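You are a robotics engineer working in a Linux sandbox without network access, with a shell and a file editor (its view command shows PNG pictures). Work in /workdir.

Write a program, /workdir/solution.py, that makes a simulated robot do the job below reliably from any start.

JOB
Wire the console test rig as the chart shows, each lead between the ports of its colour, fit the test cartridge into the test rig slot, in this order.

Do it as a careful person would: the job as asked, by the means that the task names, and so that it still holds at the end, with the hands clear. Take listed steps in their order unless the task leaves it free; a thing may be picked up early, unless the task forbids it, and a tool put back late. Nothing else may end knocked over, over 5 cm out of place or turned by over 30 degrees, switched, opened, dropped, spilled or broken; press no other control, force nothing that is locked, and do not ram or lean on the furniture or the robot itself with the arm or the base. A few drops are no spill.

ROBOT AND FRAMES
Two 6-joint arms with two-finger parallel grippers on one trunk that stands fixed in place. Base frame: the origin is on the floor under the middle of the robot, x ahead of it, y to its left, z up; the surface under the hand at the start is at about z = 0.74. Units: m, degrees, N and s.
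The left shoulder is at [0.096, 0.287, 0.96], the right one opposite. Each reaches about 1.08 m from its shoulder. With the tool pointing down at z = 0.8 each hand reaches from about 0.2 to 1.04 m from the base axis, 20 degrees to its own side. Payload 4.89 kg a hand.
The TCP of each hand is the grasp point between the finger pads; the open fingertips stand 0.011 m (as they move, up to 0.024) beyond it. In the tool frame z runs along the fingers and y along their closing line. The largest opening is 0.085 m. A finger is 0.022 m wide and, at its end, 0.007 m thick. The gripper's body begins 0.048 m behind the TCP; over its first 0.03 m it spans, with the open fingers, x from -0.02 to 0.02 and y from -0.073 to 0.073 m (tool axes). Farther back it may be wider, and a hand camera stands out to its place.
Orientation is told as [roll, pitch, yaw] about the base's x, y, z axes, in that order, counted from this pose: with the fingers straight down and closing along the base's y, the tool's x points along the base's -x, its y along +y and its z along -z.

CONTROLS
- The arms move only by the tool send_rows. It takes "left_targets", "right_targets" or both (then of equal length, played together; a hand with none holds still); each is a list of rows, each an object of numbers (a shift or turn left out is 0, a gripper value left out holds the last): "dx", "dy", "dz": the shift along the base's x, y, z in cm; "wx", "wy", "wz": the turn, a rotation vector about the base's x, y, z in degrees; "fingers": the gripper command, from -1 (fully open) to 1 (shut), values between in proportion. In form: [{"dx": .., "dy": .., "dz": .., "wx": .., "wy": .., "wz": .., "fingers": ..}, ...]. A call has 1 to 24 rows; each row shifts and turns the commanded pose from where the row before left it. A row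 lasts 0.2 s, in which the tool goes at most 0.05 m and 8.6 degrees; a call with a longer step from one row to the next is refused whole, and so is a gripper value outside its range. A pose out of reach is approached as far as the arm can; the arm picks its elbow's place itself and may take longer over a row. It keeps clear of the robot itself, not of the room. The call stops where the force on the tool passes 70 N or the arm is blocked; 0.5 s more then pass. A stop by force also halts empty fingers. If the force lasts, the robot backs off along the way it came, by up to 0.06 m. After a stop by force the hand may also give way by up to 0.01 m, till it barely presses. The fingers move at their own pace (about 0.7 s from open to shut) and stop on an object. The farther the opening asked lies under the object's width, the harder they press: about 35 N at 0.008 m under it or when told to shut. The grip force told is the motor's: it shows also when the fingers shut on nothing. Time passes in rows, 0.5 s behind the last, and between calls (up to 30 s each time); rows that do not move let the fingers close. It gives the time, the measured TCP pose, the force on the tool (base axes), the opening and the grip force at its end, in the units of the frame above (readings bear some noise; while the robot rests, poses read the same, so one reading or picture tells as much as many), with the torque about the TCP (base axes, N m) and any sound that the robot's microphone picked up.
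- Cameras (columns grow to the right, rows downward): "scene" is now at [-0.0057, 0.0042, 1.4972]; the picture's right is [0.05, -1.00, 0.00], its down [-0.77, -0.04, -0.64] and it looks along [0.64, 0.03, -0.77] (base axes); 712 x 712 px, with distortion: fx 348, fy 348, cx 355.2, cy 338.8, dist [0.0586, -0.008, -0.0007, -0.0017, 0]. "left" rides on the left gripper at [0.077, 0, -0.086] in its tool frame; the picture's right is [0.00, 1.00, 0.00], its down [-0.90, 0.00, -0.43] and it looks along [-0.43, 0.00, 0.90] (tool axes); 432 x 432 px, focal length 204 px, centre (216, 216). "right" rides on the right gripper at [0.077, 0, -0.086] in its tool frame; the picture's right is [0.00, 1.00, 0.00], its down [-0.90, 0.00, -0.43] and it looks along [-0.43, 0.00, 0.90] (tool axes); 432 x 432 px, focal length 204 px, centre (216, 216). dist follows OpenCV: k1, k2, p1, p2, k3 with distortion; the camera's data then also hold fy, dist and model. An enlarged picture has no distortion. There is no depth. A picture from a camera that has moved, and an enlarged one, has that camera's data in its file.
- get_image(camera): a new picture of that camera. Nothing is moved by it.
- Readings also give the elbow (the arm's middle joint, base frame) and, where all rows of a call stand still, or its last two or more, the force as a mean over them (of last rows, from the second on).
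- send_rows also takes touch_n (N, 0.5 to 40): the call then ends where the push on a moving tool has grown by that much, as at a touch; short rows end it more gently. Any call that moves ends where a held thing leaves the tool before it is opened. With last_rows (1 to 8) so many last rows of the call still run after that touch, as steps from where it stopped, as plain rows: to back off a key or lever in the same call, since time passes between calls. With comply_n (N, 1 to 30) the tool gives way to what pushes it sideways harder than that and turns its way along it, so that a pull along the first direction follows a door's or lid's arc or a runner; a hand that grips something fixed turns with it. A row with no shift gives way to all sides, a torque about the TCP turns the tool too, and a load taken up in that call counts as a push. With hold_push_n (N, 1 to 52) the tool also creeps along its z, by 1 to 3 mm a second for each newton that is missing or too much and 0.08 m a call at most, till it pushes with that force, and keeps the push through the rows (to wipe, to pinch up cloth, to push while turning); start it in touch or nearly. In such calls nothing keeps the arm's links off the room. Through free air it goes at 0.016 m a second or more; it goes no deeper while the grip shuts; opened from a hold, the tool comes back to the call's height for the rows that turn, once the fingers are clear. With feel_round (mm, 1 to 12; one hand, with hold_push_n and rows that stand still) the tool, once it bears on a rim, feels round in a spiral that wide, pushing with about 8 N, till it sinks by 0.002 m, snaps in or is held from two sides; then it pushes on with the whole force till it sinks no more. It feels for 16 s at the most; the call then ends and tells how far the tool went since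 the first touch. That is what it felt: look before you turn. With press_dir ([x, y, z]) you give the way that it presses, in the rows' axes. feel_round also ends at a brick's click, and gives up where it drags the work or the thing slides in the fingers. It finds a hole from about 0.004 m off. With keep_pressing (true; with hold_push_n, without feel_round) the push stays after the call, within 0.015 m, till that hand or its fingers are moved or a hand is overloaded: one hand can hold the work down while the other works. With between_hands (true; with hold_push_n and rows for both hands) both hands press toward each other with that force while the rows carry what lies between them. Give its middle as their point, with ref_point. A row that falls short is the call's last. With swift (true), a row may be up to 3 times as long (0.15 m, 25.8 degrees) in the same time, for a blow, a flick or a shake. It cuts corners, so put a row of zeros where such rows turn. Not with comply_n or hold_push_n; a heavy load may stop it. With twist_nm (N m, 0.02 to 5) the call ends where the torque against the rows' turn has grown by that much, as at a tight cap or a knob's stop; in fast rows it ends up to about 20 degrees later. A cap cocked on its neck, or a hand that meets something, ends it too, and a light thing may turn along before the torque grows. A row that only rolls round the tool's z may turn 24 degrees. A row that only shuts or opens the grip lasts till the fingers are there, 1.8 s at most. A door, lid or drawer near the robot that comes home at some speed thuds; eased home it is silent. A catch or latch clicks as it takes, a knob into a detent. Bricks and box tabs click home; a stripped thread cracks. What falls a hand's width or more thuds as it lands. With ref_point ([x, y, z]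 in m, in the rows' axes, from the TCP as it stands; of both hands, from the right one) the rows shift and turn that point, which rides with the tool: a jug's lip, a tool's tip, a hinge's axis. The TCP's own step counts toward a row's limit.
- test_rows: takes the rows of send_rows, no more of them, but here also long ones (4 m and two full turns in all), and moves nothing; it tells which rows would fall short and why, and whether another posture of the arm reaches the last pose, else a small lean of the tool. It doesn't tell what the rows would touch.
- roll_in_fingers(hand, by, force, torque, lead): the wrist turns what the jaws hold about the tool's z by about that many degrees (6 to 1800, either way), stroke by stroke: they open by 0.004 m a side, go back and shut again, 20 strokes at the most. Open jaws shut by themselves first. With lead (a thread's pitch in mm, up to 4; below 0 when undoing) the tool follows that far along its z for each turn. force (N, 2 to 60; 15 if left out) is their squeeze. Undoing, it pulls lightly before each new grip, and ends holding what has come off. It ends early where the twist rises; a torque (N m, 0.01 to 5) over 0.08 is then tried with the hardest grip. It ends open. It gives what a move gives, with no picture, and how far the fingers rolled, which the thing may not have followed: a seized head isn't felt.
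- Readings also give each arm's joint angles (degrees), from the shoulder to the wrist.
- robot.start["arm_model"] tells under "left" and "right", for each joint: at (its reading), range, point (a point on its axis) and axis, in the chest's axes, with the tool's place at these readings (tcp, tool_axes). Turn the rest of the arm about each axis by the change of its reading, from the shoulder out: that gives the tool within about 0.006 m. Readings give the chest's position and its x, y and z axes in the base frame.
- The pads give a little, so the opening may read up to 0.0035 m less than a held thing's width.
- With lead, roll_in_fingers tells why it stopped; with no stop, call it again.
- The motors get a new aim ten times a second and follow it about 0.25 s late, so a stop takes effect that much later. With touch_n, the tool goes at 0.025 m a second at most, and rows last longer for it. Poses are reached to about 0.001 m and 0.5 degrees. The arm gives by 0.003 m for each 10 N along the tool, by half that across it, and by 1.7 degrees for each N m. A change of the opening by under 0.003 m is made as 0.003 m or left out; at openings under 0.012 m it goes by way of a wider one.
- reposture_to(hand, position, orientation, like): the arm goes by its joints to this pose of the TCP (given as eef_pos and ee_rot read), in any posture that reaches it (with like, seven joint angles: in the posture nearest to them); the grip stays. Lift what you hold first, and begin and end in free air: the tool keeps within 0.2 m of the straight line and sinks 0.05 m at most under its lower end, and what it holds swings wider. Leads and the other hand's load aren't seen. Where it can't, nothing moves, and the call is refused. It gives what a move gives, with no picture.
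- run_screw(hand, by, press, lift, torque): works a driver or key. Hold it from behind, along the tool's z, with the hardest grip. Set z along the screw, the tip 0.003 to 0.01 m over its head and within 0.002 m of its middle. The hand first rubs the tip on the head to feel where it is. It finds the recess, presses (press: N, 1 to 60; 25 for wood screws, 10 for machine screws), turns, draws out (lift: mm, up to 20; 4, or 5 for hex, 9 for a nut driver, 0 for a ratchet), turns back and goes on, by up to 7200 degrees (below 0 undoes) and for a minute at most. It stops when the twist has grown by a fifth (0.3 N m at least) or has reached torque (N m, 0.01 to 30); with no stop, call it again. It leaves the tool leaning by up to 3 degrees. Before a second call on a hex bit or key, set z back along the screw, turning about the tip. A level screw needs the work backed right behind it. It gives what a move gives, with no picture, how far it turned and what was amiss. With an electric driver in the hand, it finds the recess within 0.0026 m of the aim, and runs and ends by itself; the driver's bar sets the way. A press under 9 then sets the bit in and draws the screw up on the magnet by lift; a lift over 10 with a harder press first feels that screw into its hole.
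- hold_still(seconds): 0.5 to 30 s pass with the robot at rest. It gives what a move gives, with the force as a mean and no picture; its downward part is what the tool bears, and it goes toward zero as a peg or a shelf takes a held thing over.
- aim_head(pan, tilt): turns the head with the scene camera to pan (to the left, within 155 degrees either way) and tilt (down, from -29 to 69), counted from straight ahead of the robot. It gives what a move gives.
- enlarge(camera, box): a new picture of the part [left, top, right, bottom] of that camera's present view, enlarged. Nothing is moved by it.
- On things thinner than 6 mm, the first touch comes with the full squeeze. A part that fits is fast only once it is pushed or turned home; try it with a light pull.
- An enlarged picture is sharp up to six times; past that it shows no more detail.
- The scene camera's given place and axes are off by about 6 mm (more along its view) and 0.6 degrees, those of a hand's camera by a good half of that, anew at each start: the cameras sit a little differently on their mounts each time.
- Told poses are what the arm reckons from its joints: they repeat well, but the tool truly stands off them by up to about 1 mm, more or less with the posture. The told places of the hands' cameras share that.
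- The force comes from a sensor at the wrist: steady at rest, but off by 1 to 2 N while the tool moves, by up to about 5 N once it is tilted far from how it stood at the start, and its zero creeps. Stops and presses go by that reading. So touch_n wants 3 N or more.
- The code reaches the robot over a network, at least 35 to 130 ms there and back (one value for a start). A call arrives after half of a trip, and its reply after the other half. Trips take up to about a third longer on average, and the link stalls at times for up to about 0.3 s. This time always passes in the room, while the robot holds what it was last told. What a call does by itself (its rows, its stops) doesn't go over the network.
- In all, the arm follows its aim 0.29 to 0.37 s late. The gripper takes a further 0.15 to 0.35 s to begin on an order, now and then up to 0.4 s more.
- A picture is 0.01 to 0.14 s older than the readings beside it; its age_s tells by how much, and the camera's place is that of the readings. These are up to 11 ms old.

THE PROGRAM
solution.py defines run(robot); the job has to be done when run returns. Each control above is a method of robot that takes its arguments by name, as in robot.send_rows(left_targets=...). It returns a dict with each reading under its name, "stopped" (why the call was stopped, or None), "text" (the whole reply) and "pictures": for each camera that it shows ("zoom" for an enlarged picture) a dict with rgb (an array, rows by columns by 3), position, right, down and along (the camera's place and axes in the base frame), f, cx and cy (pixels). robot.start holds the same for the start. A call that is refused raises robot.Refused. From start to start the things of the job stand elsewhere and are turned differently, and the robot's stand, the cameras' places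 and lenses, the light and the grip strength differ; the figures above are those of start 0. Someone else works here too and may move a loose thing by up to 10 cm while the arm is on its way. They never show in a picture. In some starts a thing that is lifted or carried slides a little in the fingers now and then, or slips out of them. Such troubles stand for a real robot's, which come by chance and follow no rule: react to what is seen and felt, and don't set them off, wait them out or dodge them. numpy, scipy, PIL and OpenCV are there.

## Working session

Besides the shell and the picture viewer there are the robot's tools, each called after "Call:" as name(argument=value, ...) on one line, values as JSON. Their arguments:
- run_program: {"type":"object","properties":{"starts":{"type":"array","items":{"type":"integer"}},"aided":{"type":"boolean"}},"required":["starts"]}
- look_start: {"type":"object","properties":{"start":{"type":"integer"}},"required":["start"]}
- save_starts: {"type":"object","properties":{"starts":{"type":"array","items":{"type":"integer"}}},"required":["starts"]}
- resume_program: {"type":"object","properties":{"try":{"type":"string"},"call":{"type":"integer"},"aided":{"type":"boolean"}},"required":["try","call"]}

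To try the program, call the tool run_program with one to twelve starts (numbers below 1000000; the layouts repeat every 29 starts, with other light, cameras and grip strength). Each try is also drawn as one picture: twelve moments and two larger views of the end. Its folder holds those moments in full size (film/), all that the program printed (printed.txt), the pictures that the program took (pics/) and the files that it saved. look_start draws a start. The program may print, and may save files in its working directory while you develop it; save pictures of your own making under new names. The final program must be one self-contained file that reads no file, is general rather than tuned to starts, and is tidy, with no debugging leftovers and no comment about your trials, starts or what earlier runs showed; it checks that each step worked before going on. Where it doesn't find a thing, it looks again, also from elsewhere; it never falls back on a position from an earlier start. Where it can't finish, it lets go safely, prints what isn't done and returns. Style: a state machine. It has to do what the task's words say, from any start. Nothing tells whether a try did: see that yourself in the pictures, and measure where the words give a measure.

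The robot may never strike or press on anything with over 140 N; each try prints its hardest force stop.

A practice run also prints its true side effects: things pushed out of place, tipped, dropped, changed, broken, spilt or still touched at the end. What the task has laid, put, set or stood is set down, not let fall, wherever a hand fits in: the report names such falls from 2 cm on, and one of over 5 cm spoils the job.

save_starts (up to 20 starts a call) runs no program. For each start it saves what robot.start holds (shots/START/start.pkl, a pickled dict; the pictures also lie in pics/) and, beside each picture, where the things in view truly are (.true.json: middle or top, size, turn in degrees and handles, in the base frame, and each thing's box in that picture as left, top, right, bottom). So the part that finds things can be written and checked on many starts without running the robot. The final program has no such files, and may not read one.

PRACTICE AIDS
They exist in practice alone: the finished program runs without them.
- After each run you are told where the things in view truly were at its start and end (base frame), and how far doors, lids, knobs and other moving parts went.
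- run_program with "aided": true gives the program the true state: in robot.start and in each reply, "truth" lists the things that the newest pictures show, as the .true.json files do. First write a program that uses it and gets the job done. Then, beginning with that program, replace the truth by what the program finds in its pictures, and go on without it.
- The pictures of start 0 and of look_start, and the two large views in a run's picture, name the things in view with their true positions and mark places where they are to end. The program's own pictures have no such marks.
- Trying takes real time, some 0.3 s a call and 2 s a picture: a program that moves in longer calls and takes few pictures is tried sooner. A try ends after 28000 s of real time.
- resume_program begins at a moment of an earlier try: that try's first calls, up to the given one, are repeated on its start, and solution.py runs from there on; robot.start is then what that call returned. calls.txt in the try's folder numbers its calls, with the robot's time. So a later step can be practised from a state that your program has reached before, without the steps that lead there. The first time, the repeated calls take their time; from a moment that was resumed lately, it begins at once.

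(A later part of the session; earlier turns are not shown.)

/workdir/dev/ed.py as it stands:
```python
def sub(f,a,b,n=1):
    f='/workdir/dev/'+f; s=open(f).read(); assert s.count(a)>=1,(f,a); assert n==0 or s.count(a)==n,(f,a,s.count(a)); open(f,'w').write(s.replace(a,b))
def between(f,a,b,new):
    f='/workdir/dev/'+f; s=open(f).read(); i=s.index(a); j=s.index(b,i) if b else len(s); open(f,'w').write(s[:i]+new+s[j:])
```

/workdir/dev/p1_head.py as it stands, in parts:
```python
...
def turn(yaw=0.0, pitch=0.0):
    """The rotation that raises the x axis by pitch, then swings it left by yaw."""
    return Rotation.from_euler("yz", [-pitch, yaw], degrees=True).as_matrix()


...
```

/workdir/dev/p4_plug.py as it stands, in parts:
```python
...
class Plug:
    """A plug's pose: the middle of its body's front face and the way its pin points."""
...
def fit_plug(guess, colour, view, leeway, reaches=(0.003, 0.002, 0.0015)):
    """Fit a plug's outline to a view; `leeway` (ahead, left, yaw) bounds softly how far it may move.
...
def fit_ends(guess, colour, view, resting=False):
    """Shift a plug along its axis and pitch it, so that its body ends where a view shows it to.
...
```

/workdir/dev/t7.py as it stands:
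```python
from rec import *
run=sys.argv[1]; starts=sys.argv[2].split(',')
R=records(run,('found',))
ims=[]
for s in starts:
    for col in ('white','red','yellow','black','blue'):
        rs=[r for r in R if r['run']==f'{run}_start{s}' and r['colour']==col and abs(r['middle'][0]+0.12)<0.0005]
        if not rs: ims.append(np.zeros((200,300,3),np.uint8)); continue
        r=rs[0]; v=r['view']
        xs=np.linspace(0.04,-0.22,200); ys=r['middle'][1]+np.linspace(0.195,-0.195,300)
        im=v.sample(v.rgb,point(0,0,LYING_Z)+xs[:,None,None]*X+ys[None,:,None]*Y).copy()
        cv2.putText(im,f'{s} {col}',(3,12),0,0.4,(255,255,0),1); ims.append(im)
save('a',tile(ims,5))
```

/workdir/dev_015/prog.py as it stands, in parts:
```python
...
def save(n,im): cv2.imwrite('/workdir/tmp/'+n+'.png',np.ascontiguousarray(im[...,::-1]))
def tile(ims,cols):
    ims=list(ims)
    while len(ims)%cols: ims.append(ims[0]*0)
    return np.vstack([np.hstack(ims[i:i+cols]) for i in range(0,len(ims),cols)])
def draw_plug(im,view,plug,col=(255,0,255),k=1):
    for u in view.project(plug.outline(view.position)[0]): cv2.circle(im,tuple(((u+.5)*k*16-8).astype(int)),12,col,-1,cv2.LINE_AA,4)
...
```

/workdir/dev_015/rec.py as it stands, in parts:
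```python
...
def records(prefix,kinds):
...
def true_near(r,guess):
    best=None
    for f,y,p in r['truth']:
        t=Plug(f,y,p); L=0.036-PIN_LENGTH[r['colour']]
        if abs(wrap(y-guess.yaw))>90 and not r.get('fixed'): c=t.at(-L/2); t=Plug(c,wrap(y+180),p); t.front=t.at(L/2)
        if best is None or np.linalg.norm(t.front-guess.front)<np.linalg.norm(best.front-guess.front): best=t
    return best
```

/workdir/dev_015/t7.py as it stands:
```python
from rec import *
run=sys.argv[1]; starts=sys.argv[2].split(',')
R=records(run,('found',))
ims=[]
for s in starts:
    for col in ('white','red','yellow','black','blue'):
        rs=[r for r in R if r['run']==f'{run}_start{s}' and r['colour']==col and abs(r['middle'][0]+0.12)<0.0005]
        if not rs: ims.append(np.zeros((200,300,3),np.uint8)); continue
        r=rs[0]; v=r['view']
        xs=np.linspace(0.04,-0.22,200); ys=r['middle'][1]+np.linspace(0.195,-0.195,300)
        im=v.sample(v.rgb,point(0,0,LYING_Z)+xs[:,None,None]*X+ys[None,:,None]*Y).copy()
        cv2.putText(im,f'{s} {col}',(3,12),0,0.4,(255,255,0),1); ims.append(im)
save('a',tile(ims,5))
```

Call:
run_program(starts=[0,1,4,5,6,8,9,13,21,24,27,28], aided=true)

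```text
start 0: the program ran to its end; ended at 533 s after 291 calls; force stops 0; side effects: none; picture: runs/017_start0/film.png
truly, at the start (base frame, m): patch lead middle [0.655, 0.533, 0.743]; power plug middle [0.749, 0.554, 0.746], turned -90.0 degrees; power plug middle [0.749, 0.512, 0.746], turned -90.0 degrees; patch lead middle [0.656, 0.601, 0.743]; phono plug middle [0.748, 0.622, 0.746], turned -90.0 degrees; phono plug middle [0.748, 0.58, 0.746], turned -90.0 degrees; patch lead middle [0.795, 0.581, 0.746]; phono plug middle [0.848, 0.573, 0.746], turned -125.0 degrees; phono plug middle [0.824, 0.539, 0.746], turned -125.0 degrees; patch lead middle [0.583, -0.475, 0.743]; phono plug middle [0.659, -0.417, 0.746], turned -65.0 degrees; phono plug middle [0.677, -0.455, 0.746], turned -65.0 degrees; patch lead middle [0.756, -0.552, 0.743]; monitor plug middle [0.84, -0.502, 0.746], turned -72.0 degrees; monitor plug middle [0.854, -0.542, 0.746], turned -72.0 degrees; test cartridge middle [0.818, 0.417, 0.785], turned -1.0 degrees
truly, at the end (base frame, m): patch lead middle [0.685, 0.278, 0.763]; power plug middle [0.774, 0.323, 0.784], turned -91.0 degrees; power plug middle [0.773, 0.231, 0.784], turned -91.0 degrees; patch lead middle [0.727, 0.003, 0.762]; phono plug middle [0.769, -0.092, 0.784], turned -91.0 degrees; phono plug middle [0.771, 0.081, 0.784], turned -91.0 degrees; patch lead middle [0.724, 0.076, 0.782]; phono plug middle [0.77, -0.002, 0.784], turned -93.0 degrees; phono plug middle [0.772, 0.17, 0.784], turned 90.0 degrees; patch lead middle [0.71, 0.051, 0.765]; phono plug middle [0.769, -0.047, 0.784], turned -91.0 degrees; phono plug middle [0.771, 0.126, 0.784], turned -91.0 degrees; patch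 lead middle [0.679, -0.196, 0.781]; monitor plug middle [0.769, -0.259, 0.784], turned -91.0 degrees; monitor plug middle [0.771, -0.146, 0.784], turned 90.0 degrees; test cartridge middle [0.841, 0.155, 0.847], turned -91.0 degrees
Done: the rig is wired and the cartridge is fitted.
{'survey': 1, 'find_plug': 10, 'take_plug': 10, 'push_plug': 10, 'find_cartridge': 1}

start 1: the program ran to its end; ended at 541 s after 301 calls; force stops 0; side effects: none; picture: runs/017_start1/film.png
truly, at the start (base frame, m): patch lead middle [0.447, 0.495, 0.743]; power plug middle [0.543, 0.497, 0.746], turned -101.0 degrees; power plug middle [0.535, 0.456, 0.746], turned -101.0 degrees; patch lead middle [0.506, 0.551, 0.743]; phono plug middle [0.598, 0.572, 0.746], turned -90.0 degrees; phono plug middle [0.598, 0.53, 0.746], turned -90.0 degrees; patch lead middle [0.759, 0.477, 0.743]; phono plug middle [0.821, 0.549, 0.746], turned -54.0 degrees; phono plug middle [0.846, 0.516, 0.746], turned -54.0 degrees; patch lead middle [0.557, -0.486, 0.743]; phono plug middle [0.651, -0.506, 0.746], turned -114.0 degrees; phono plug middle [0.634, -0.544, 0.746], turned -114.0 degrees; patch lead middle [0.436, -0.583, 0.743]; monitor plug middle [0.53, -0.557, 0.746], turned -86.0 degrees; monitor plug middle [0.533, -0.599, 0.746], turned -86.0 degrees; test cartridge middle [0.627, 0.387, 0.785], turned -2.0 degrees
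truly, at the end (base frame, m): patch lead middle [0.491, 0.25, 0.762]; power plug middle [0.581, 0.293, 0.784], turned -92.0 degrees; power plug middle [0.578, 0.201, 0.784], turned -92.0 degrees; patch lead middle [0.493, -0.033, 0.762]; phono plug middle [0.574, 0.051, 0.784], turned -91.0 degrees; phono plug middle [0.569, -0.122, 0.784], turned -93.0 degrees; patch lead middle [0.494, 0.056, 0.765]; phono plug middle [0.576, 0.14, 0.783], turned -90.0 degrees; phono plug middle [0.571, -0.032, 0.784], turned -93.0 degrees; patch lead middle [0.53, 0.012, 0.775]; phono plug middle [0.57, -0.077, 0.784], turned -91.0 degrees; phono plug middle [0.575, 0.096, 0.784], turned -93.0 degrees; patch lead middle [0.478, -0.224, 0.781]; monitor plug middle [0.567, -0.289, 0.784], turned -92.0 degrees; monitor plug middle [0.57, -0.176, 0.784], turned 89.0 degrees; test cartridge middle [0.645, 0.124, 0.847], turned -92.0 degrees
Done: the rig is wired and the cartridge is fitted.
{'survey': 1, 'find_plug': 10, 'take_plug': 10, 'push_plug': 12, 'find_cartridge': 1}

start 4: the program ran to its end; ended at 542 s after 316 calls; force stops 0; side effects: none; picture: runs/017_start4/film.png
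truly, at the start (base frame, m): patch lead middle [0.668, 0.413, 0.743]; power plug middle [0.761, 0.421, 0.746], turned -99.0 degrees; power plug middle [0.761, 0.394, 0.746], turned -90.0 degrees; patch lead middle [0.663, 0.501, 0.743]; phono plug middle [0.755, 0.523, 0.746], turned -90.0 degrees; phono plug middle [0.756, 0.481, 0.746], turned -90.0 degrees; patch lead middle [0.77, 0.467, 0.743]; phono plug middle [0.863, 0.489, 0.746], turned -89.0 degrees; phono plug middle [0.863, 0.447, 0.746], turned -89.0 degrees; patch lead middle [0.597, -0.584, 0.743]; phono plug middle [0.674, -0.528, 0.746], turned -67.0 degrees; phono plug middle [0.691, -0.567, 0.746], turned -67.0 degrees; patch lead middle [0.725, -0.596, 0.743]; monitor plug middle [0.826, -0.592, 0.746], turned -114.0 degrees; monitor plug middle [0.809, -0.63, 0.746], turned -114.0 degrees; test cartridge middle [0.778, 0.315, 0.785], turned 2.0 degrees
truly, at the end (base frame, m): patch lead middle [0.65, 0.174, 0.775]; power plug middle [0.742, 0.126, 0.783], turned -88.0 degrees; power plug middle [0.739, 0.218, 0.784], turned 102.0 degrees; patch lead middle [0.676, -0.111, 0.778]; phono plug middle [0.748, -0.024, 0.784], turned -86.0 degrees; phono plug middle [0.755, -0.196, 0.784], turned 91.0 degrees; patch lead middle [0.667, -0.028, 0.773]; phono plug middle [0.744, 0.066, 0.784], turned -86.0 degrees; phono plug middle [0.751, -0.107, 0.784], turned -88.0 degrees; patch lead middle [0.673, -0.061, 0.775]; phono plug middle [0.753, -0.151, 0.784], turned -89.0 degrees; phono plug middle [0.746, 0.021, 0.784], turned 93.0 degrees; patch lead middle [0.673, -0.3, 0.77]; monitor plug middle [0.764, -0.363, 0.784], turned -88.0 degrees; monitor plug middle [0.759, -0.251, 0.784],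 turned 93.0 degrees; test cartridge middle [0.813, 0.054, 0.847], turned -88.0 degrees
Done: the rig is wired and the cartridge is fitted.
{'survey': 1, 'find_plug': 11, 'take_plug': 11, 'push_plug': 10, 'put_down': 1, 'find_cartridge': 2}

start 5: the program ran to its end; ended at 517 s after 289 calls; force stops 0; side effects: none; picture: runs/017_start5/film.png
truly, at the start (base frame, m): patch lead middle [0.498, 0.421, 0.743]; power plug middle [0.566, 0.489, 0.746], turned -58.0 degrees; power plug middle [0.588, 0.453, 0.746], turned -58.0 degrees; patch lead middle [0.456, 0.551, 0.743]; phono plug middle [0.548, 0.572, 0.746], turned -90.0 degrees; phono plug middle [0.548, 0.53, 0.746], turned -90.0 degrees; patch lead middle [0.671, 0.418, 0.743]; phono plug middle [0.753, 0.437, 0.746], turned -71.0 degrees; phono plug middle [0.767, 0.398, 0.746], turned -71.0 degrees; patch lead middle [0.402, -0.518, 0.743]; phono plug middle [0.491, -0.484, 0.746], turned -82.0 degrees; phono plug middle [0.498, -0.529, 0.747], turned -83.0 degrees; patch lead middle [0.54, -0.535, 0.743]; monitor plug middle [0.636, -0.519, 0.746], turned -92.0 degrees; monitor plug middle [0.634, -0.561, 0.746], turned -92.0 degrees; test cartridge middle [0.587, 0.363, 0.785], turned 0.0 degrees
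truly, at the end (base frame, m): patch lead middle [0.455, 0.221, 0.762]; power plug middle [0.543, 0.268, 0.784], turned -90.0 degrees; power plug middle [0.543, 0.176, 0.784], turned -90.0 degrees; patch lead middle [0.464, -0.06, 0.762]; phono plug middle [0.542, 0.026, 0.784], turned -89.0 degrees; phono plug middle [0.542, -0.147, 0.784], turned -91.0 degrees; patch lead middle [0.465, 0.036, 0.766]; phono plug middle [0.543, 0.116, 0.784], turned -89.0 degrees; phono plug middle [0.542, -0.057, 0.784], turned -91.0 degrees; patch lead middle [0.509, -0.017, 0.777]; phono plug middle [0.542, -0.102, 0.783], turned -90.0 degrees; phono plug middle [0.542, 0.071, 0.784], turned -92.0 degrees; patch lead middle [0.503, -0.244, 0.761]; monitor plug middle [0.544, -0.314, 0.784], turned -90.0 degrees; monitor plug middle [0.544, -0.201, 0.784], turned -91.0 degrees; test cartridge middle [0.612, 0.101, 0.847], turned -90.0 degrees
Done: the rig is wired and the cartridge is fitted.
{'survey': 1, 'find_plug': 10, 'take_plug': 10, 'push_plug': 11, 'find_cartridge': 1}

start 6: the program ran to its end; ended at 512 s after 293 calls; force stops 0; side effects: none; picture: runs/017_start6/film.png
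truly, at the start (base frame, m): patch lead middle [0.49, 0.317, 0.743]; power plug middle [0.56, 0.382, 0.746], turned -60.0 degrees; power plug middle [0.581, 0.346, 0.746], turned -60.0 degrees; patch lead middle [0.415, 0.434, 0.743]; phono plug middle [0.504, 0.466, 0.746], turned -83.0 degrees; phono plug middle [0.509, 0.425, 0.746], turned -83.0 degrees; patch lead middle [0.78, 0.326, 0.743]; phono plug middle [0.874, 0.34, 0.746], turned -94.0 degrees; phono plug middle [0.871, 0.299, 0.746], turned -94.0 degrees; patch lead middle [0.557, -0.647, 0.743]; phono plug middle [0.633, -0.642, 0.746], turned -71.0 degrees; phono plug middle [0.647, -0.681, 0.746], turned -71.0 degrees; patch lead middle [0.413, -0.657, 0.742]; monitor plug middle [0.51, -0.652, 0.746], turned -99.0 degrees; monitor plug middle [0.504, -0.694, 0.746], turned -99.0 degrees; test cartridge middle [0.647, 0.269, 0.785], turned -3.0 degrees
truly, at the end (base frame, m): patch lead middle [0.509, 0.135, 0.762]; power plug middle [0.6, 0.176, 0.784], turned -93.0 degrees; power plug middle [0.595, 0.085, 0.783], turned -93.0 degrees; patch lead middle [0.505, -0.148, 0.762]; phono plug middle [0.587, -0.065, 0.784], turned -92.0 degrees; phono plug middle [0.579, -0.238, 0.784], turned -94.0 degrees; patch lead middle [0.508, -0.058, 0.766]; phono plug middle [0.592, 0.024, 0.784], turned -92.0 degrees; phono plug middle [0.583, -0.148, 0.784], turned -94.0 degrees; patch lead middle [0.533, -0.087, 0.773]; phono plug middle [0.581, -0.193, 0.784], turned -93.0 degrees; phono plug middle [0.59, -0.02, 0.784], turned -93.0 degrees; patch lead middle [0.487, -0.344, 0.763]; monitor plug middle [0.579, -0.292, 0.784], turned -93.0 degrees; monitor plug middle [0.573, -0.405, 0.784],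 turned -93.0 degrees; test cartridge middle [0.66, 0.006, 0.847], turned -93.0 degrees
Done: the rig is wired and the cartridge is fitted.
{'survey': 1, 'find_plug': 10, 'take_plug': 10, 'push_plug': 11, 'find_cartridge': 1}

start 8: the program ran to its end; ended at 547 s after 311 calls; force stops 0; side effects: none; picture: runs/017_start8/film.png
truly, at the start (base frame, m): patch lead middle [0.562, 0.526, 0.743]; power plug middle [0.653, 0.556, 0.746], turned -85.0 degrees; power plug middle [0.657, 0.514, 0.746], turned -85.0 degrees; patch lead middle [0.459, 0.616, 0.742]; phono plug middle [0.554, 0.621, 0.746], turned -100.0 degrees; phono plug middle [0.547, 0.579, 0.746], turned -100.0 degrees; patch lead middle [0.779, 0.518, 0.743]; phono plug middle [0.859, 0.568, 0.746], turned -71.0 degrees; phono plug middle [0.874, 0.529, 0.746], turned -70.0 degrees; patch lead middle [0.686, -0.512, 0.743]; phono plug middle [0.779, -0.49, 0.746], turned -89.0 degrees; phono plug middle [0.779, -0.532, 0.746], turned -89.0 degrees; patch lead middle [0.615, -0.485, 0.745]; monitor plug middle [0.712, -0.471, 0.746], turned -94.0 degrees; monitor plug middle [0.709, -0.513, 0.746], turned -96.0 degrees; test cartridge middle [0.717, 0.424, 0.785], turned -8.0 degrees
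truly, at the end (base frame, m): patch lead middle [0.567, 0.303, 0.762]; power plug middle [0.661, 0.336, 0.784], turned -98.0 degrees; power plug middle [0.648, 0.245, 0.783], turned -98.0 degrees; patch lead middle [0.537, 0.022, 0.763]; phono plug middle [0.626, 0.096, 0.784], turned -97.0 degrees; phono plug middle [0.602, -0.074, 0.784], turned -99.0 degrees; patch lead middle [0.546, 0.106, 0.769]; phono plug middle [0.639, 0.185, 0.784], turned -97.0 degrees; phono plug middle [0.614, 0.014, 0.784], turned -98.0 degrees; patch lead middle [0.545, 0.075, 0.771]; phono plug middle [0.608, -0.03, 0.783], turned -100.0 degrees; phono plug middle [0.632, 0.141, 0.783], turned 86.0 degrees; patch lead middle [0.5, -0.172, 0.762]; monitor plug middle [0.596, -0.129, 0.784], turned -98.0 degrees; monitor plug middle [0.58, -0.24, 0.784], turned -98.0 degrees; test cartridge middle [0.705, 0.161, 0.847], turned -98.0 degrees
Done: the rig is wired and the cartridge is fitted.
{'survey': 1, 'find_plug': 11, 'take_plug': 10, 'push_plug': 12, 'unplug': 1, 'find_cartridge': 1}

start 9: the program ran to its end; ended at 609 s after 335 calls; force stops 0; side effects: none; picture: runs/017_start9/film.png
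truly, at the start (base frame, m): patch lead middle [0.518, 0.452, 0.745]; power plug middle [0.608, 0.483, 0.746], turned -86.0 degrees; power plug middle [0.611, 0.441, 0.746], turned -86.0 degrees; patch lead middle [0.444, 0.469, 0.743]; phono plug middle [0.539, 0.475, 0.746], turned -99.0 degrees; phono plug middle [0.533, 0.434, 0.746], turned -99.0 degrees; patch lead middle [0.791, 0.382, 0.743]; phono plug middle [0.873, 0.411, 0.746], turned -69.0 degrees; phono plug middle [0.888, 0.372, 0.746], turned -69.0 degrees; patch lead middle [0.527, -0.549, 0.743]; phono plug middle [0.622, -0.538, 0.746], turned -96.0 degrees; phono plug middle [0.617, -0.58, 0.746], turned -97.0 degrees; patch lead middle [0.587, -0.578, 0.744]; monitor plug middle [0.685, -0.586, 0.746], turned -108.0 degrees; monitor plug middle [0.672, -0.626, 0.746], turned -107.0 degrees; test cartridge middle [0.663, 0.334, 0.785], turned -6.0 degrees
truly, at the end (base frame, m): patch lead middle [0.519, 0.206, 0.763]; power plug middle [0.611, 0.244, 0.784], turned -96.0 degrees; power plug middle [0.601, 0.153, 0.784], turned -96.0 degrees; patch lead middle [0.498, -0.074, 0.762]; phono plug middle [0.585, 0.003, 0.783], turned -95.0 degrees; phono plug middle [0.567, -0.168, 0.784], turned -98.0 degrees; patch lead middle [0.522, 0.012, 0.772]; phono plug middle [0.576, -0.079, 0.784], turned -97.0 degrees; phono plug middle [0.594, 0.093, 0.784], turned -94.0 degrees; patch lead middle [0.537, -0.031, 0.775]; phono plug middle [0.571, -0.124, 0.784], turned -96.0 degrees; phono plug middle [0.589, 0.049, 0.783], turned -98.0 degrees; patch lead middle [0.495, -0.257, 0.774]; monitor plug middle [0.551, -0.335, 0.784], turned -96.0 degrees; monitor plug middle [0.563, -0.222, 0.784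], turned -93.0 degrees; test cartridge middle [0.661, 0.071, 0.847], turned -97.0 degrees
Done: the rig is wired and the cartridge is fitted.
{'survey': 1, 'find_plug': 14, 'take_plug': 12, 'push_plug': 11, 'put_down': 2, 'unplug': 1, 'find_cartridge': 1}

start 13: the program ran to its end; ended at 486 s after 283 calls; force stops 0; side effects: none; picture: runs/017_start13/film.png
truly, at the start (base frame, m): patch lead middle [0.533, 0.497, 0.743]; power plug middle [0.629, 0.501, 0.746], turned -100.0 degrees; power plug middle [0.622, 0.46, 0.746], turned -100.0 degrees; patch lead middle [0.538, 0.556, 0.743]; phono plug middle [0.631, 0.577, 0.746], turned -90.0 degrees; phono plug middle [0.631, 0.535, 0.746], turned -90.0 degrees; patch lead middle [0.799, 0.466, 0.743]; phono plug middle [0.88, 0.514, 0.746], turned -69.0 degrees; phono plug middle [0.895, 0.475, 0.746], turned -69.0 degrees; patch lead middle [0.566, -0.545, 0.743]; phono plug middle [0.655, -0.509, 0.746], turned -81.0 degrees; phono plug middle [0.661, -0.551, 0.746], turned -81.0 degrees; patch lead middle [0.642, -0.539, 0.744]; monitor plug middle [0.739, -0.514, 0.746], turned -99.0 degrees; monitor plug middle [0.733, -0.556, 0.746], turned -99.0 degrees; test cartridge middle [0.688, 0.391, 0.785], turned 2.0 degrees
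truly, at the end (base frame, m): patch lead middle [0.561, 0.246, 0.762]; power plug middle [0.648, 0.295, 0.783], turned -88.0 degrees; power plug middle [0.651, 0.203, 0.784], turned -88.0 degrees; patch lead middle [0.582, -0.036, 0.763]; phono plug middle [0.657, 0.053, 0.784], turned -87.0 degrees; phono plug middle [0.663, -0.119, 0.784], turned -89.0 degrees; patch lead middle [0.576, 0.049, 0.771]; phono plug middle [0.653, 0.143, 0.784], turned -87.0 degrees; phono plug middle [0.66, -0.03, 0.784], turned -88.0 degrees; patch lead middle [0.581, 0.017, 0.772]; phono plug middle [0.662, -0.074, 0.784], turned -89.0 degrees; phono plug middle [0.655, 0.098, 0.783], turned 108.0 degrees; patch lead middle [0.583, -0.223, 0.769]; monitor plug middle [0.672, -0.286, 0.784], turned -88.0 degrees; monitor plug middle [0.668, -0.174, 0.784], turned 92.0 degrees; test cartridge middle [0.723, 0.131, 0.847], turned -88.0 degrees
Done: the rig is wired and the cartridge is fitted.
{'survey': 1, 'find_plug': 10, 'take_plug': 10, 'push_plug': 10, 'find_cartridge': 1}

start 21: the program ran to its end; ended at 546 s after 313 calls; force stops 0; side effects: none; picture: runs/017_start21/film.png
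truly, at the start (base frame, m): patch lead middle [0.443, 0.415, 0.743]; power plug middle [0.533, 0.448, 0.746], turned -83.0 degrees; power plug middle [0.538, 0.406, 0.746], turned -83.0 degrees; patch lead middle [0.332, 0.491, 0.74]; phono plug middle [0.424, 0.515, 0.746], turned -88.0 degrees; phono plug middle [0.426, 0.473, 0.746], turned -88.0 degrees; patch lead middle [0.588, 0.451, 0.743]; phono plug middle [0.667, 0.485, 0.746], turned -80.0 degrees; phono plug middle [0.674, 0.443, 0.746], turned -80.0 degrees; patch lead middle [0.42, -0.533, 0.743]; phono plug middle [0.515, -0.528, 0.746], turned -100.0 degrees; phono plug middle [0.508, -0.569, 0.746], turned -100.0 degrees; patch lead middle [0.535, -0.521, 0.743]; monitor plug middle [0.633, -0.52, 0.746], turned -101.0 degrees; monitor plug middle [0.624, -0.561, 0.746], turned -101.0 degrees; test cartridge middle [0.583, 0.334, 0.785], turned 1.0 degrees
truly, at the end (base frame, m): patch lead middle [0.505, 0.196, 0.764]; power plug middle [0.545, 0.145, 0.784], turned -88.0 degrees; power plug middle [0.543, 0.238, 0.784], turned -89.0 degrees; patch lead middle [0.472, -0.092, 0.762]; phono plug middle [0.548, -0.005, 0.784], turned -88.0 degrees; phono plug middle [0.553, -0.177, 0.784], turned -91.0 degrees; patch lead middle [0.483, 0.0, 0.774]; phono plug middle [0.55, -0.087, 0.784], turned -90.0 degrees; phono plug middle [0.546, 0.085, 0.784], turned -87.0 degrees; patch lead middle [0.469, -0.046, 0.766]; phono plug middle [0.547, 0.04, 0.783], turned -87.0 degrees; phono plug middle [0.551, -0.132, 0.784], turned -89.0 degrees; patch lead middle [0.469, -0.291, 0.763]; monitor plug middle [0.557, -0.231, 0.784], turned -88.0 degrees; monitor plug middle [0.559, -0.344, 0.784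], turned -89.0 degrees; test cartridge middle [0.616, 0.072, 0.847], turned -89.0 degrees
Done: the rig is wired and the cartridge is fitted.
{'survey': 1, 'find_plug': 11, 'take_plug': 10, 'push_plug': 12, 'unplug': 1, 'find_cartridge': 1}

start 24: the program ran to its end; ended at 490 s after 282 calls; force stops 0; side effects: none; picture: runs/017_start24/film.png
truly, at the start (base frame, m): patch lead middle [0.513, 0.382, 0.743]; power plug middle [0.607, 0.402, 0.746], turned -91.0 degrees; power plug middle [0.606, 0.36, 0.746], turned -91.0 degrees; patch lead middle [0.506, 0.451, 0.743]; phono plug middle [0.598, 0.472, 0.746], turned -90.0 degrees; phono plug middle [0.598, 0.43, 0.746], turned -90.0 degrees; patch lead middle [0.775, 0.352, 0.743]; phono plug middle [0.868, 0.363, 0.746], turned -92.0 degrees; phono plug middle [0.866, 0.321, 0.746], turned -92.0 degrees; patch lead middle [0.506, -0.58, 0.748]; phono plug middle [0.597, -0.576, 0.746], turned -95.0 degrees; phono plug middle [0.594, -0.618, 0.746], turned -95.0 degrees; patch lead middle [0.434, -0.586, 0.743]; monitor plug middle [0.529, -0.565, 0.746], turned -89.0 degrees; monitor plug middle [0.53, -0.607, 0.746], turned -89.0 degrees; test cartridge middle [0.663, 0.296, 0.785], turned -2.0 degrees
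truly, at the end (base frame, m): patch lead middle [0.526, 0.16, 0.762]; power plug middle [0.616, 0.202, 0.783], turned -92.0 degrees; power plug middle [0.613, 0.111, 0.783], turned -92.0 degrees; patch lead middle [0.539, -0.122, 0.778]; phono plug middle [0.602, -0.212, 0.784], turned -94.0 degrees; phono plug middle [0.608, -0.04, 0.784], turned -91.0 degrees; patch lead middle [0.526, -0.032, 0.773]; phono plug middle [0.611, 0.05, 0.784], turned -91.0 degrees; phono plug middle [0.605, -0.122, 0.784], turned -93.0 degrees; patch lead middle [0.525, -0.069, 0.771]; phono plug middle [0.603, -0.167, 0.783], turned -93.0 degrees; phono plug middle [0.609, 0.005, 0.783], turned 91.0 degrees; patch lead middle [0.511, -0.32, 0.763]; monitor plug middle [0.602, -0.266, 0.784], turned -92.0 degrees; monitor plug middle [0.598, -0.379, 0.784], turned -92.0 degrees; test cartridge middle [0.679, 0.033, 0.847], turned -92.0 degrees
Done: the rig is wired and the cartridge is fitted.
{'survey': 1, 'find_plug': 11, 'take_plug': 10, 'push_plug': 10, 'find_cartridge': 1}

start 27: the program ran to its end; ended at 531 s after 302 calls; force stops 0; side effects: none; picture: runs/017_start27/film.png
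truly, at the start (base frame, m): patch lead middle [0.401, 0.317, 0.742]; power plug middle [0.466, 0.387, 0.746], turned -56.0 degrees; power plug middle [0.489, 0.352, 0.746], turned -56.0 degrees; patch lead middle [0.506, 0.451, 0.743]; phono plug middle [0.598, 0.472, 0.746], turned -90.0 degrees; phono plug middle [0.598, 0.43, 0.746], turned -90.0 degrees; patch lead middle [0.733, 0.333, 0.743]; phono plug middle [0.8, 0.31, 0.746], turned -89.0 degrees; phono plug middle [0.801, 0.268, 0.746], turned -89.0 degrees; patch lead middle [0.534, -0.645, 0.743]; phono plug middle [0.624, -0.612, 0.746], turned -83.0 degrees; phono plug middle [0.629, -0.654, 0.746], turned -83.0 degrees; patch lead middle [0.603, -0.648, 0.744]; monitor plug middle [0.693, -0.605, 0.746], turned -82.0 degrees; monitor plug middle [0.699, -0.646, 0.746], turned -82.0 degrees; test cartridge middle [0.644, 0.293, 0.785], turned -4.0 degrees
truly, at the end (base frame, m): patch lead middle [0.503, 0.162, 0.762]; power plug middle [0.594, 0.202, 0.783], turned -95.0 degrees; power plug middle [0.588, 0.11, 0.783], turned -95.0 degrees; patch lead middle [0.493, -0.12, 0.762]; phono plug middle [0.577, -0.04, 0.784], turned -93.0 degrees; phono plug middle [0.564, -0.212, 0.784], turned -96.0 degrees; patch lead middle [0.504, -0.021, 0.765]; phono plug middle [0.583, 0.05, 0.784], turned -94.0 degrees; phono plug middle [0.571, -0.122, 0.784], turned -95.0 degrees; patch lead middle [0.536, -0.077, 0.776]; phono plug middle [0.567, -0.168, 0.783], turned -94.0 degrees; phono plug middle [0.58, 0.005, 0.784], turned -96.0 degrees; patch lead middle [0.47, -0.31, 0.777]; monitor plug middle [0.555, -0.379, 0.784], turned -94.0 degrees; monitor plug middle [0.563, -0.267, 0.784], turned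 87.0 degrees; test cartridge middle [0.651, 0.03, 0.847], turned -94.0 degrees
Done: the rig is wired and the cartridge is fitted.
{'survey': 1, 'find_plug': 11, 'take_plug': 10, 'push_plug': 11, 'unplug': 1, 'find_cartridge': 1}

start 28: the program ran to its end; ended at 660 s after 371 calls; force stops 0; side effects: none; picture: runs/017_start28/film.png
truly, at the start (base frame, m): patch lead middle [0.55, 0.624, 0.741]; power plug middle [0.64, 0.592, 0.746], turned -118.0 degrees; power plug middle [0.619, 0.557, 0.746], turned -122.0 degrees; patch lead middle [0.642, 0.65, 0.743]; phono plug middle [0.734, 0.675, 0.746], turned -88.0 degrees; phono plug middle [0.736, 0.633, 0.746], turned -88.0 degrees; patch lead middle [0.963, 0.57, 0.743]; phono plug middle [1.053, 0.602, 0.746], turned -84.0 degrees; phono plug middle [1.058, 0.56, 0.746], turned -83.0 degrees; patch lead middle [0.58, -0.422, 0.743]; phono plug middle [0.662, -0.373, 0.746], turned -72.0 degrees; phono plug middle [0.675, -0.413, 0.746], turned -72.0 degrees; patch lead middle [0.766, -0.444, 0.743]; monitor plug middle [0.858, -0.412, 0.746], turned -83.0 degrees; monitor plug middle [0.863, -0.454, 0.746], turned -83.0 degrees; test cartridge middle [0.792, 0.497, 0.785], turned -1.0 degrees
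truly, at the end (base frame, m): patch lead middle [0.657, 0.362, 0.775]; power plug middle [0.747, 0.311, 0.784], turned -90.0 degrees; power plug middle [0.748, 0.403, 0.784], turned 91.0 degrees; patch lead middle [0.666, 0.076, 0.762]; phono plug middle [0.745, 0.16, 0.784], turned -89.0 degrees; phono plug middle [0.743, -0.012, 0.784], turned -92.0 degrees; patch lead middle [0.665, 0.164, 0.767]; phono plug middle [0.746, 0.25, 0.784], turned -90.0 degrees; phono plug middle [0.744, 0.078, 0.784], turned -91.0 degrees; patch lead middle [0.71, 0.113, 0.788]; phono plug middle [0.744, 0.033, 0.784], turned -91.0 degrees; phono plug middle [0.745, 0.205, 0.784], turned -91.0 degrees; patch lead middle [0.691, -0.101, 0.774]; monitor plug middle [0.745, -0.179, 0.784], turned -91.0 degrees; monitor plug middle [0.746, -0.066, 0.784], turned 90.0 degrees; test cartridge middle [0.815, 0.235, 0.847], turned -91.0 degrees
Done: the rig is wired and the cartridge is fitted.
{'survey': 1, 'find_plug': 13, 'take_plug': 12, 'push_plug': 14, 'put_down': 1, 'recover': 1, 'unplug': 1, 'find_cartridge': 1}
```

```bash
cd /workdir; python3 dev/sum2.py 017; cd dev; python3 t7.py 017 0,4,8,9,21,28
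```

```text
--- 017_start0
--- F2 >-284L ok | blu F(-96,-32,y69,r0/24) >-171R ok | red F2 >-117L ok | red F(-78,164,y85,r0/24) >56R ok | whi F2 >-72L ok | whi F(-110,211,y85,r0/24) >102R ok | yel F2 FLAT >-27L ok | 185 yel F0 F(-107,56,y82,r0/24) FLAT >147R ok | bla F2 >207L ok | bla F(-100,446,y77,r0/24) >298R ok | 256 --- [1.51.] [4.51.51.] [1.1.1.] [0.50.5] | --- ok
--- 017_start1
 34 --- F2 >-284L MISS[-2.7_-0.6_-0.5] >-284L ok |  66 blu F(-106,-32,y71,r0/24) >-171R MISS[-3.2_-0.5_-1.1] >-171R ok | red F2 >-117L ok | red F(-84,116,y73,r0/24) >56R ok | whi F2 >-72L ok | whi F(-153,208,y101,r0/24) >102R ok | yel F2 >-27L ok | yel F(-87,210,y75,r0/24) >147R ok | bla F2 >207L ok | bla F(-107,446,y79,r0/24) >298R ok | 267 --- [1.1.] [1.51.51.5] [1.52.1.5] [2.2.] | 275 --- MISS[_0.0007_-0.0005_-0.0003] ok
--- 017_start4
--- F2 >-284L ok | blu F(-104,-55,y87,r0/24) >-171R[1.9,-1.6,p-0.7] ok | red F2 >56L ok |  99 red F(-68,332,y82,r0/24) >-117L[-7.8,2.8,p-6.4] PUT_DOWN | red F(-78,-41,y-42,r0/24) >-117L ok | whi F2 >-72L ok | whi F(-89,187,y70,r0/24) >102R ok | yel F2 >-27L ok | yel F(-100,211,y78,r0/24) >147R ok | bla F2 PLOUGH16. >207L ok | bla F(-47,490,y70,r0/24) >298R ok | 265 --- [1.51.] [1.51.51.5] [0.51.-0.5] [0.5-0.] | 274 --- STOP:the held thing left the tool; the comma MOVE | --- ok
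--- 017_start5
 34 --- F2 >-284L MISS[-2.9_0.9_-1._] >-284L ok | blu F(-138,-14,y102,r0/24) >-171R ok | red F2 >-117L ok | red F(-91,113,y74,r0/24) >56R ok | whi F(-50,-425,y77,r0/24) >-72L ok | whi F(-94,218,y85,r0/24) >102R ok | yel F2 >-27L ok | yel F(-104,214,y97,r0/24) >147R ok | bla F2 >207L ok | bla F(-55,443,y65,r0/24) >298R ok | 257 --- [0.50.5] [1.1.1.] [0.51.0.5] [0.50.5] | --- ok
--- 017_start6
--- F2 >-284L ok |  56 blu F(-111,-51,y80,r0/24) >-171R MISS[-2.__0.7_-1._] >-171R ok | red F2 >-117L ok | red F(-90,114,y75,r0/24) >56R ok | whi F2 >-72L ok | whi F(-94,215,y110,r0/24) >102R ok | yel F2 >-27L ok | yel F(-98,206,y77,r0/24) >147R ok | bla F2 >207L ok | bla F(-107,444,y78,r0/24) >298R ok | 257 --- [0.5-0.] [-0.0.5-0.] [-0.-0.-0.] [1.1.] | 266 --- MISS[_0.0003_-0.0007_-0.0006] ok
--- 017_start8
--- F2 >-284L ok |  56 blu F(-64,-50,y68,r0/24) >-171R MISS[-1.8_-1.1_-1.1] >-171R ok | red F2 >-117L[0.6,-2.4,p0.5] ok | red F(-83,116,y73,r0/24) >56R[3.2,-2.0,p0.2] ok | whi F2 >-72L ok | 153 whi F(-28,172,y56,r0/24) UNPLUG pop >-72L ok | whi F(-121,193,y78,r0/24) >102R ok | yel F2 >-27L[1.1,-1.6,p0.3] ok | yel F(-75,201,y69,r0/24) >147R ok | bla F2 >207L[1.1,-2.0,p-1.2] ok | bla F(-104,445,y77,r0/24) >298R ok | 278 --- [1.51.5] [2.2.2.] [2.2.2.] [2.2.] | --- ok
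--- 017_start9
--- F2 >-284L ok |  56 blu F(-114,-4,y92,r0/24) >-171R[-5.1,5.8,p19.3] PUT_DOWN |  71 blu F(-123,-247,y77,r0/0) UNPLUG pop >-284L ok | blu F(-111,-91,y31,r0/24) >-171R ok | 111 red F2^bla | bla F3 >207L ok | 136 bla F(-108,475,y88,r40/24) PLOUGH40. >298R[3.6,-3.6,p-10.4] PUT_DOWN | bla F(-81,224,y49,r0/24) >298R ok | red F2 >-117L ok | red F(-101,107,y74,r0/24) >56R ok | whi F2 >-72L ok | whi F(-164,204,y102,r0/24) >102R ok | yel F2 >147L ok | yel F(-81,382,y82,r0/24) >-27L ok | 302 --- [1.51.] [1.51.51.5] [1.1.51.] [1.1.] | --- ok
--- 017_start13
--- F2 >-284L ok | blu F(-107,-84,y77,r0/24) >-171R ok | red F2 >-117L ok | red F(-82,115,y72,r0/24) >56R ok | whi F2 >-72L ok | whi F(-91,207,y75,r0/24) >102R[3.9,-0.5,p-1.5] ok | yel F2 >-27L ok | yel F(-62,198,y67,r0/24) >147R ok | bla F2 >207L ok | bla F(-99,446,y77,r0/24) >298R ok | 247 --- [0.50.5] [1.1.51.] [1.51.51.5] [1.51.] | 256 --- MISS[_0.0004_0.0002_-0.0005] ok
--- 017_start21
--- F2 >-284L ok |  56 blu F(-111,-47,y81,r0/24) >-171R MISS[-6.5_0.1_-1.6] >-171R ok | red F2 >-117L ok | red F(-76,116,y71,r0/24) >56R ok | whi F2 >-72L ok | whi F(-113,167,y79,r0/24) >102R ok | 172 yel F2^bla | bla F2 >207L ok | bla F(-49,493,y77,r0/24) >298R ok | yel F2 >147L ok | yel F(-107,357,y88,r0/24) >-27L ok | 259 --- [0.5-4.5] | 261 bla UNPLUG pop >207L ok | 277 --- [1.1.] [1.1.1.] [1.1.0.5] [-0.-0.] | 286 --- MISS[_0.0007_-0.0003_-0.0011] ok
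--- 017_start24
 34 --- F2^whi | whi F2 >-72L[-0.4,1.7,p-1.9] ok | whi F(-59,215,y67,r0/24) >102R[4.0,-0.0,p0.1] ok | blu F2 >-171R ok | blu F(-118,-402,y-81,r0/24) >-284L ok | red F2 >56L ok | red F(-90,279,y72,r0/24) >-117L ok | yel F2 >-27L ok | yel F(-93,204,y78,r0/24) >147R ok | bla F2 >207L ok | bla F(-99,447,y77,r0/24) >298R ok | 247 --- [1.1.] [1.51.1.5] [1.51.1.] [-0.-0.] | --- ok
--- 017_start27
--- F2 >-284L ok | blu F(-132,-39,y84,r0/24) >-171R ok | red F2 >-117L ok | red F(-89,113,y73,r0/24) >56R ok | whi F2 >-72L ok | 143 whi F(-32,212,y68,r0/24) UNPLUG pop >-72L ok | whi F(-133,214,y97,r0/24) >102R ok | yel F2 >-27L ok | yel F(-101,208,y111,r0/24) >147R ok | bla F3 >207L ok | bla F(-114,444,y79,r0/24) >298R ok | 268 --- [-0.-0.] [-0.0.5-0.] [-0.0.5-0.] [0.50.5] | --- ok
--- 017_start28
--- F2 >-284L ok |  56 blu F(-127,-4,y96,r0/24) >-171R[-7.5,6.5,p20.0] PUT_DOWN |  71 blu F(-130,-245,y85,r32/13) PLOUGH32. >-171R[-0.7,-4.7,p-9.0]q0.0/0.67 RECOVER |  91 blu F(-34,-191,y-0,r0/0) UNPLUG pop >-284L MISS[-4.9_-0.5_-0.7] >-284L ok | blu F(-144,-125,y82,r0/24) >-171R ok | red F2 >-117L ok | red F(-96,115,y76,r0/24) >56R ok | whi F2 >-72L ok | whi F(-92,219,y85,r0/24) >102R ok | 228 yel F2 >-27L MISS[-0.5_1.1_-2.5] >-27L NOPORT ok | 262 yel F0 F(-103,92,y54,r0/24) >147R ok | bla F2 PLOUGH24. >207L ok | bla F(-115,468,y77,r0/24) >298R ok | 336 --- [1.1.] [1.51.51.5] [1.51.52.] [1.1.] | --- ok
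```

View /workdir/tmp/a.png

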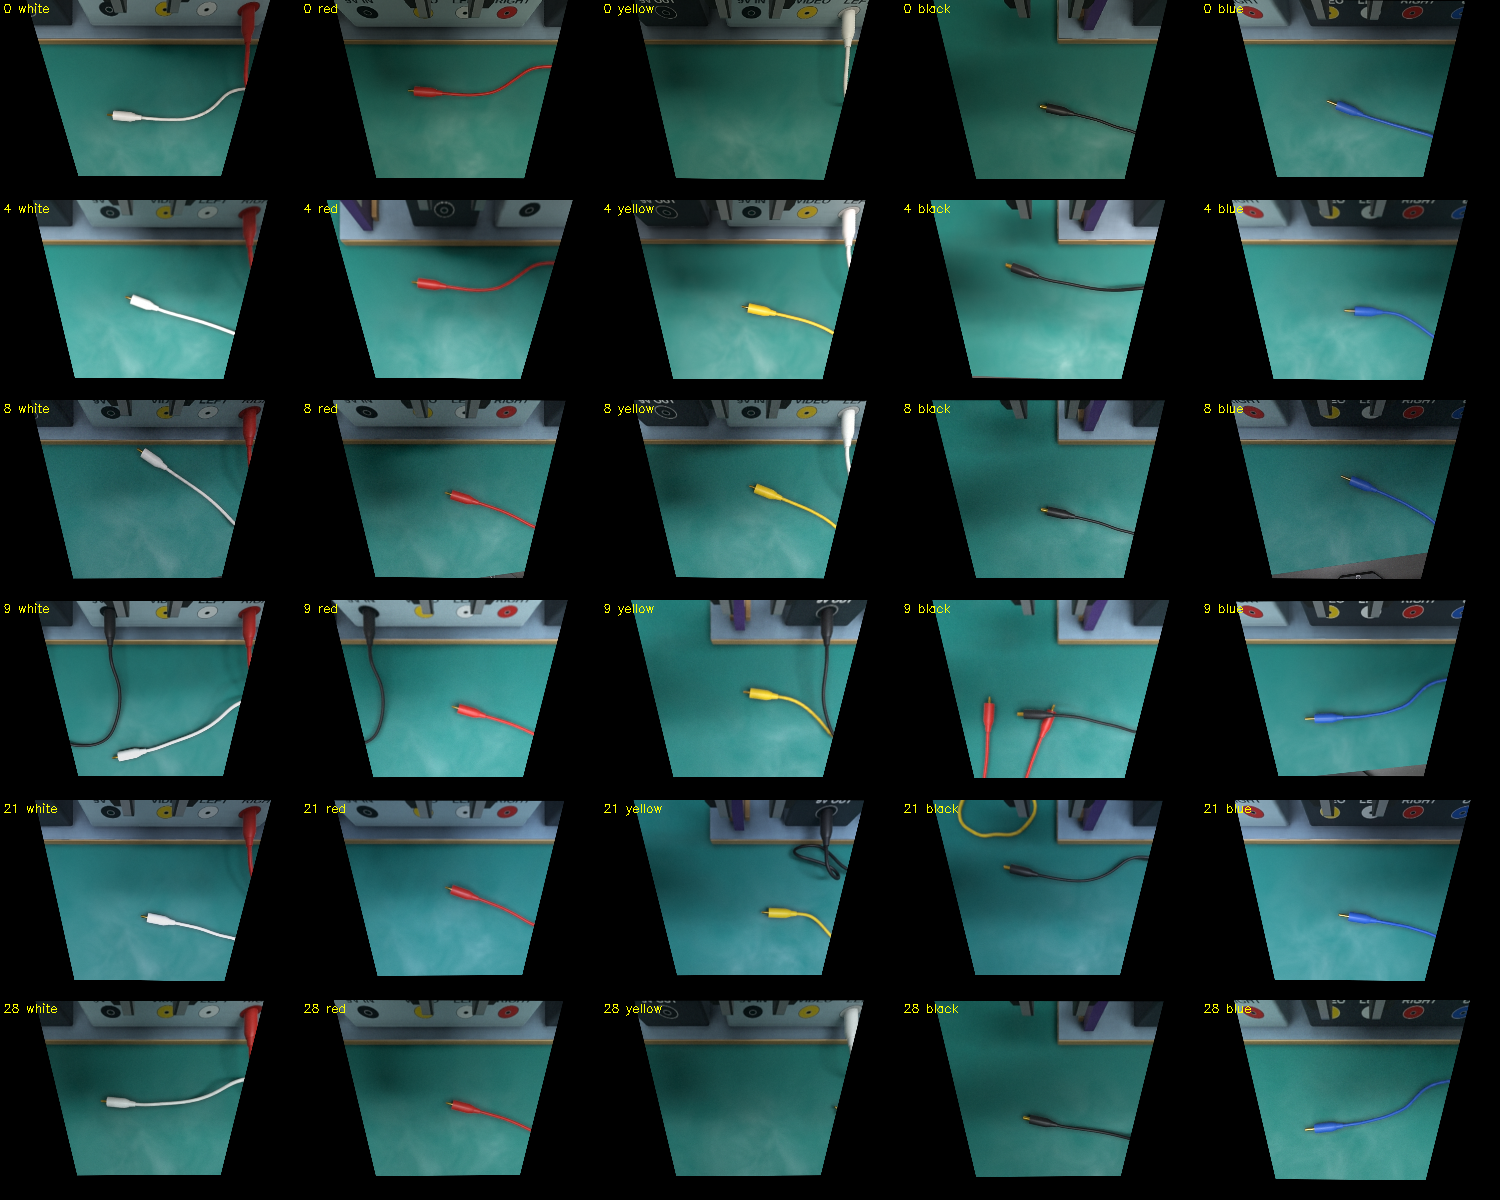

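```bash
cd /workdir/dev; cat > t12.py <<'E'
from rec import *
from collections import defaultdict
R=records(sys.argv[1],('inhand',)); ims=[]; S=defaultdict(list)
for r in R:
    g=Plug(*r['guess']); v=r['view']; c=r['colour']
    p=fit_ends(g,c,v); t=true_near(r,g)
    if t is None: continue
    e=(p.front-t.front)@turn(p.yaw)*1000
    S[c].append([*e,p.pitch-t.pitch,t.pitch,g.pitch-t.pitch])
    if abs(p.pitch-t.pitch)>4 or abs(e[0])>3.8:
        print(r['run'],c,e.round(1),round(p.pitch-t.pitch,1),'true',t.pitch,'guess err',((g.front-t.front)@turn(p.yaw)*1000).round(1),round(g.pitch-t.pitch,1),fit_plug(p,c,v,(0.0005,0.001,3.0),(0.0015,))[1:])
        im=v.rgb.copy(); draw_plug(im,v,p,(0,255,255)); ims.append(cv2.resize(im,(400,400)))
for k in sorted(S):
    a=np.array(S[k]); print(k,len(a),'med',np.median(a,0).round(1),'mad',np.median(abs(a-np.median(a,0)),0).round(1))
save('a',tile(ims[:12],4))
E
python3 t12.py 017
```

```text
017_start13 white [ 3.9 -7.1 -0.5] -1.5 true 5 guess err [ 3.1 -7.1 -1.1] -3.5 (np.float64(1.0), np.float64(0.3125))
017_start24 white [ 4.   3.2 -0. ] 0.1 true -15 guess err [2.6 3.2 0.1] -0.8 (np.float64(1.0), np.float64(0.375))
017_start28 blue [-7.5 -0.8  6.5] 20.0 true -5 guess err [ 0.4 -0.8  0.3] -0.0 (np.float64(0.4), np.float64(0.7083333333333334))
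017_start28 blue [-0.7 -1.2 -4.7] -9.0 true -7 guess err [-17.2  -1.2  -0.2] -1.3 (np.float64(0.0), np.float64(0.6666666666666666))
017_start4 red [-7.8  1.1  2.8] -6.4 true -30 guess err [ 0.7  1.1 -0.8] -1.4 (np.float64(0.2), np.float64(0.6458333333333334))
017_start9 blue [-5.1 -0.1  5.8] 19.3 true -5 guess err [ 0.7 -0.1 -0.3] -0.7 (np.float64(1.0), np.float64(0.5))
017_start9 black [ 3.6 -0.4 -3.6] -10.4 true 2 guess err [16.4 -0.4  1.3] 3.1 (np.float64(0.8), np.float64(0.3958333333333333))
black 26 med [ 1.8 -0.1 -0.1 -0.5  3.   1.8] mad [0.5 0.4 0.6 0.6 1.  0.9]
blue 36 med [ 1.3  0.2  0.1 -0.2 -5.  -0.5] mad [0.6 0.5 0.5 0.6 0.  0.5]
red 25 med [ 1.   0.  -0.3  0.2  5.   0.2] mad [0.4 0.4 0.4 0.8 0.  0.7]
white 26 med [ 1.  -0.1  0.1 -0.7  5.  -2.4] mad [0.5 0.6 0.6 0.6 0.5 1.1]
yellow 25 med [ 1.7  0.2 -0.5  0.2  5.   0.2] mad [0.6 0.2 0.4 0.5 0.  0.2]
```

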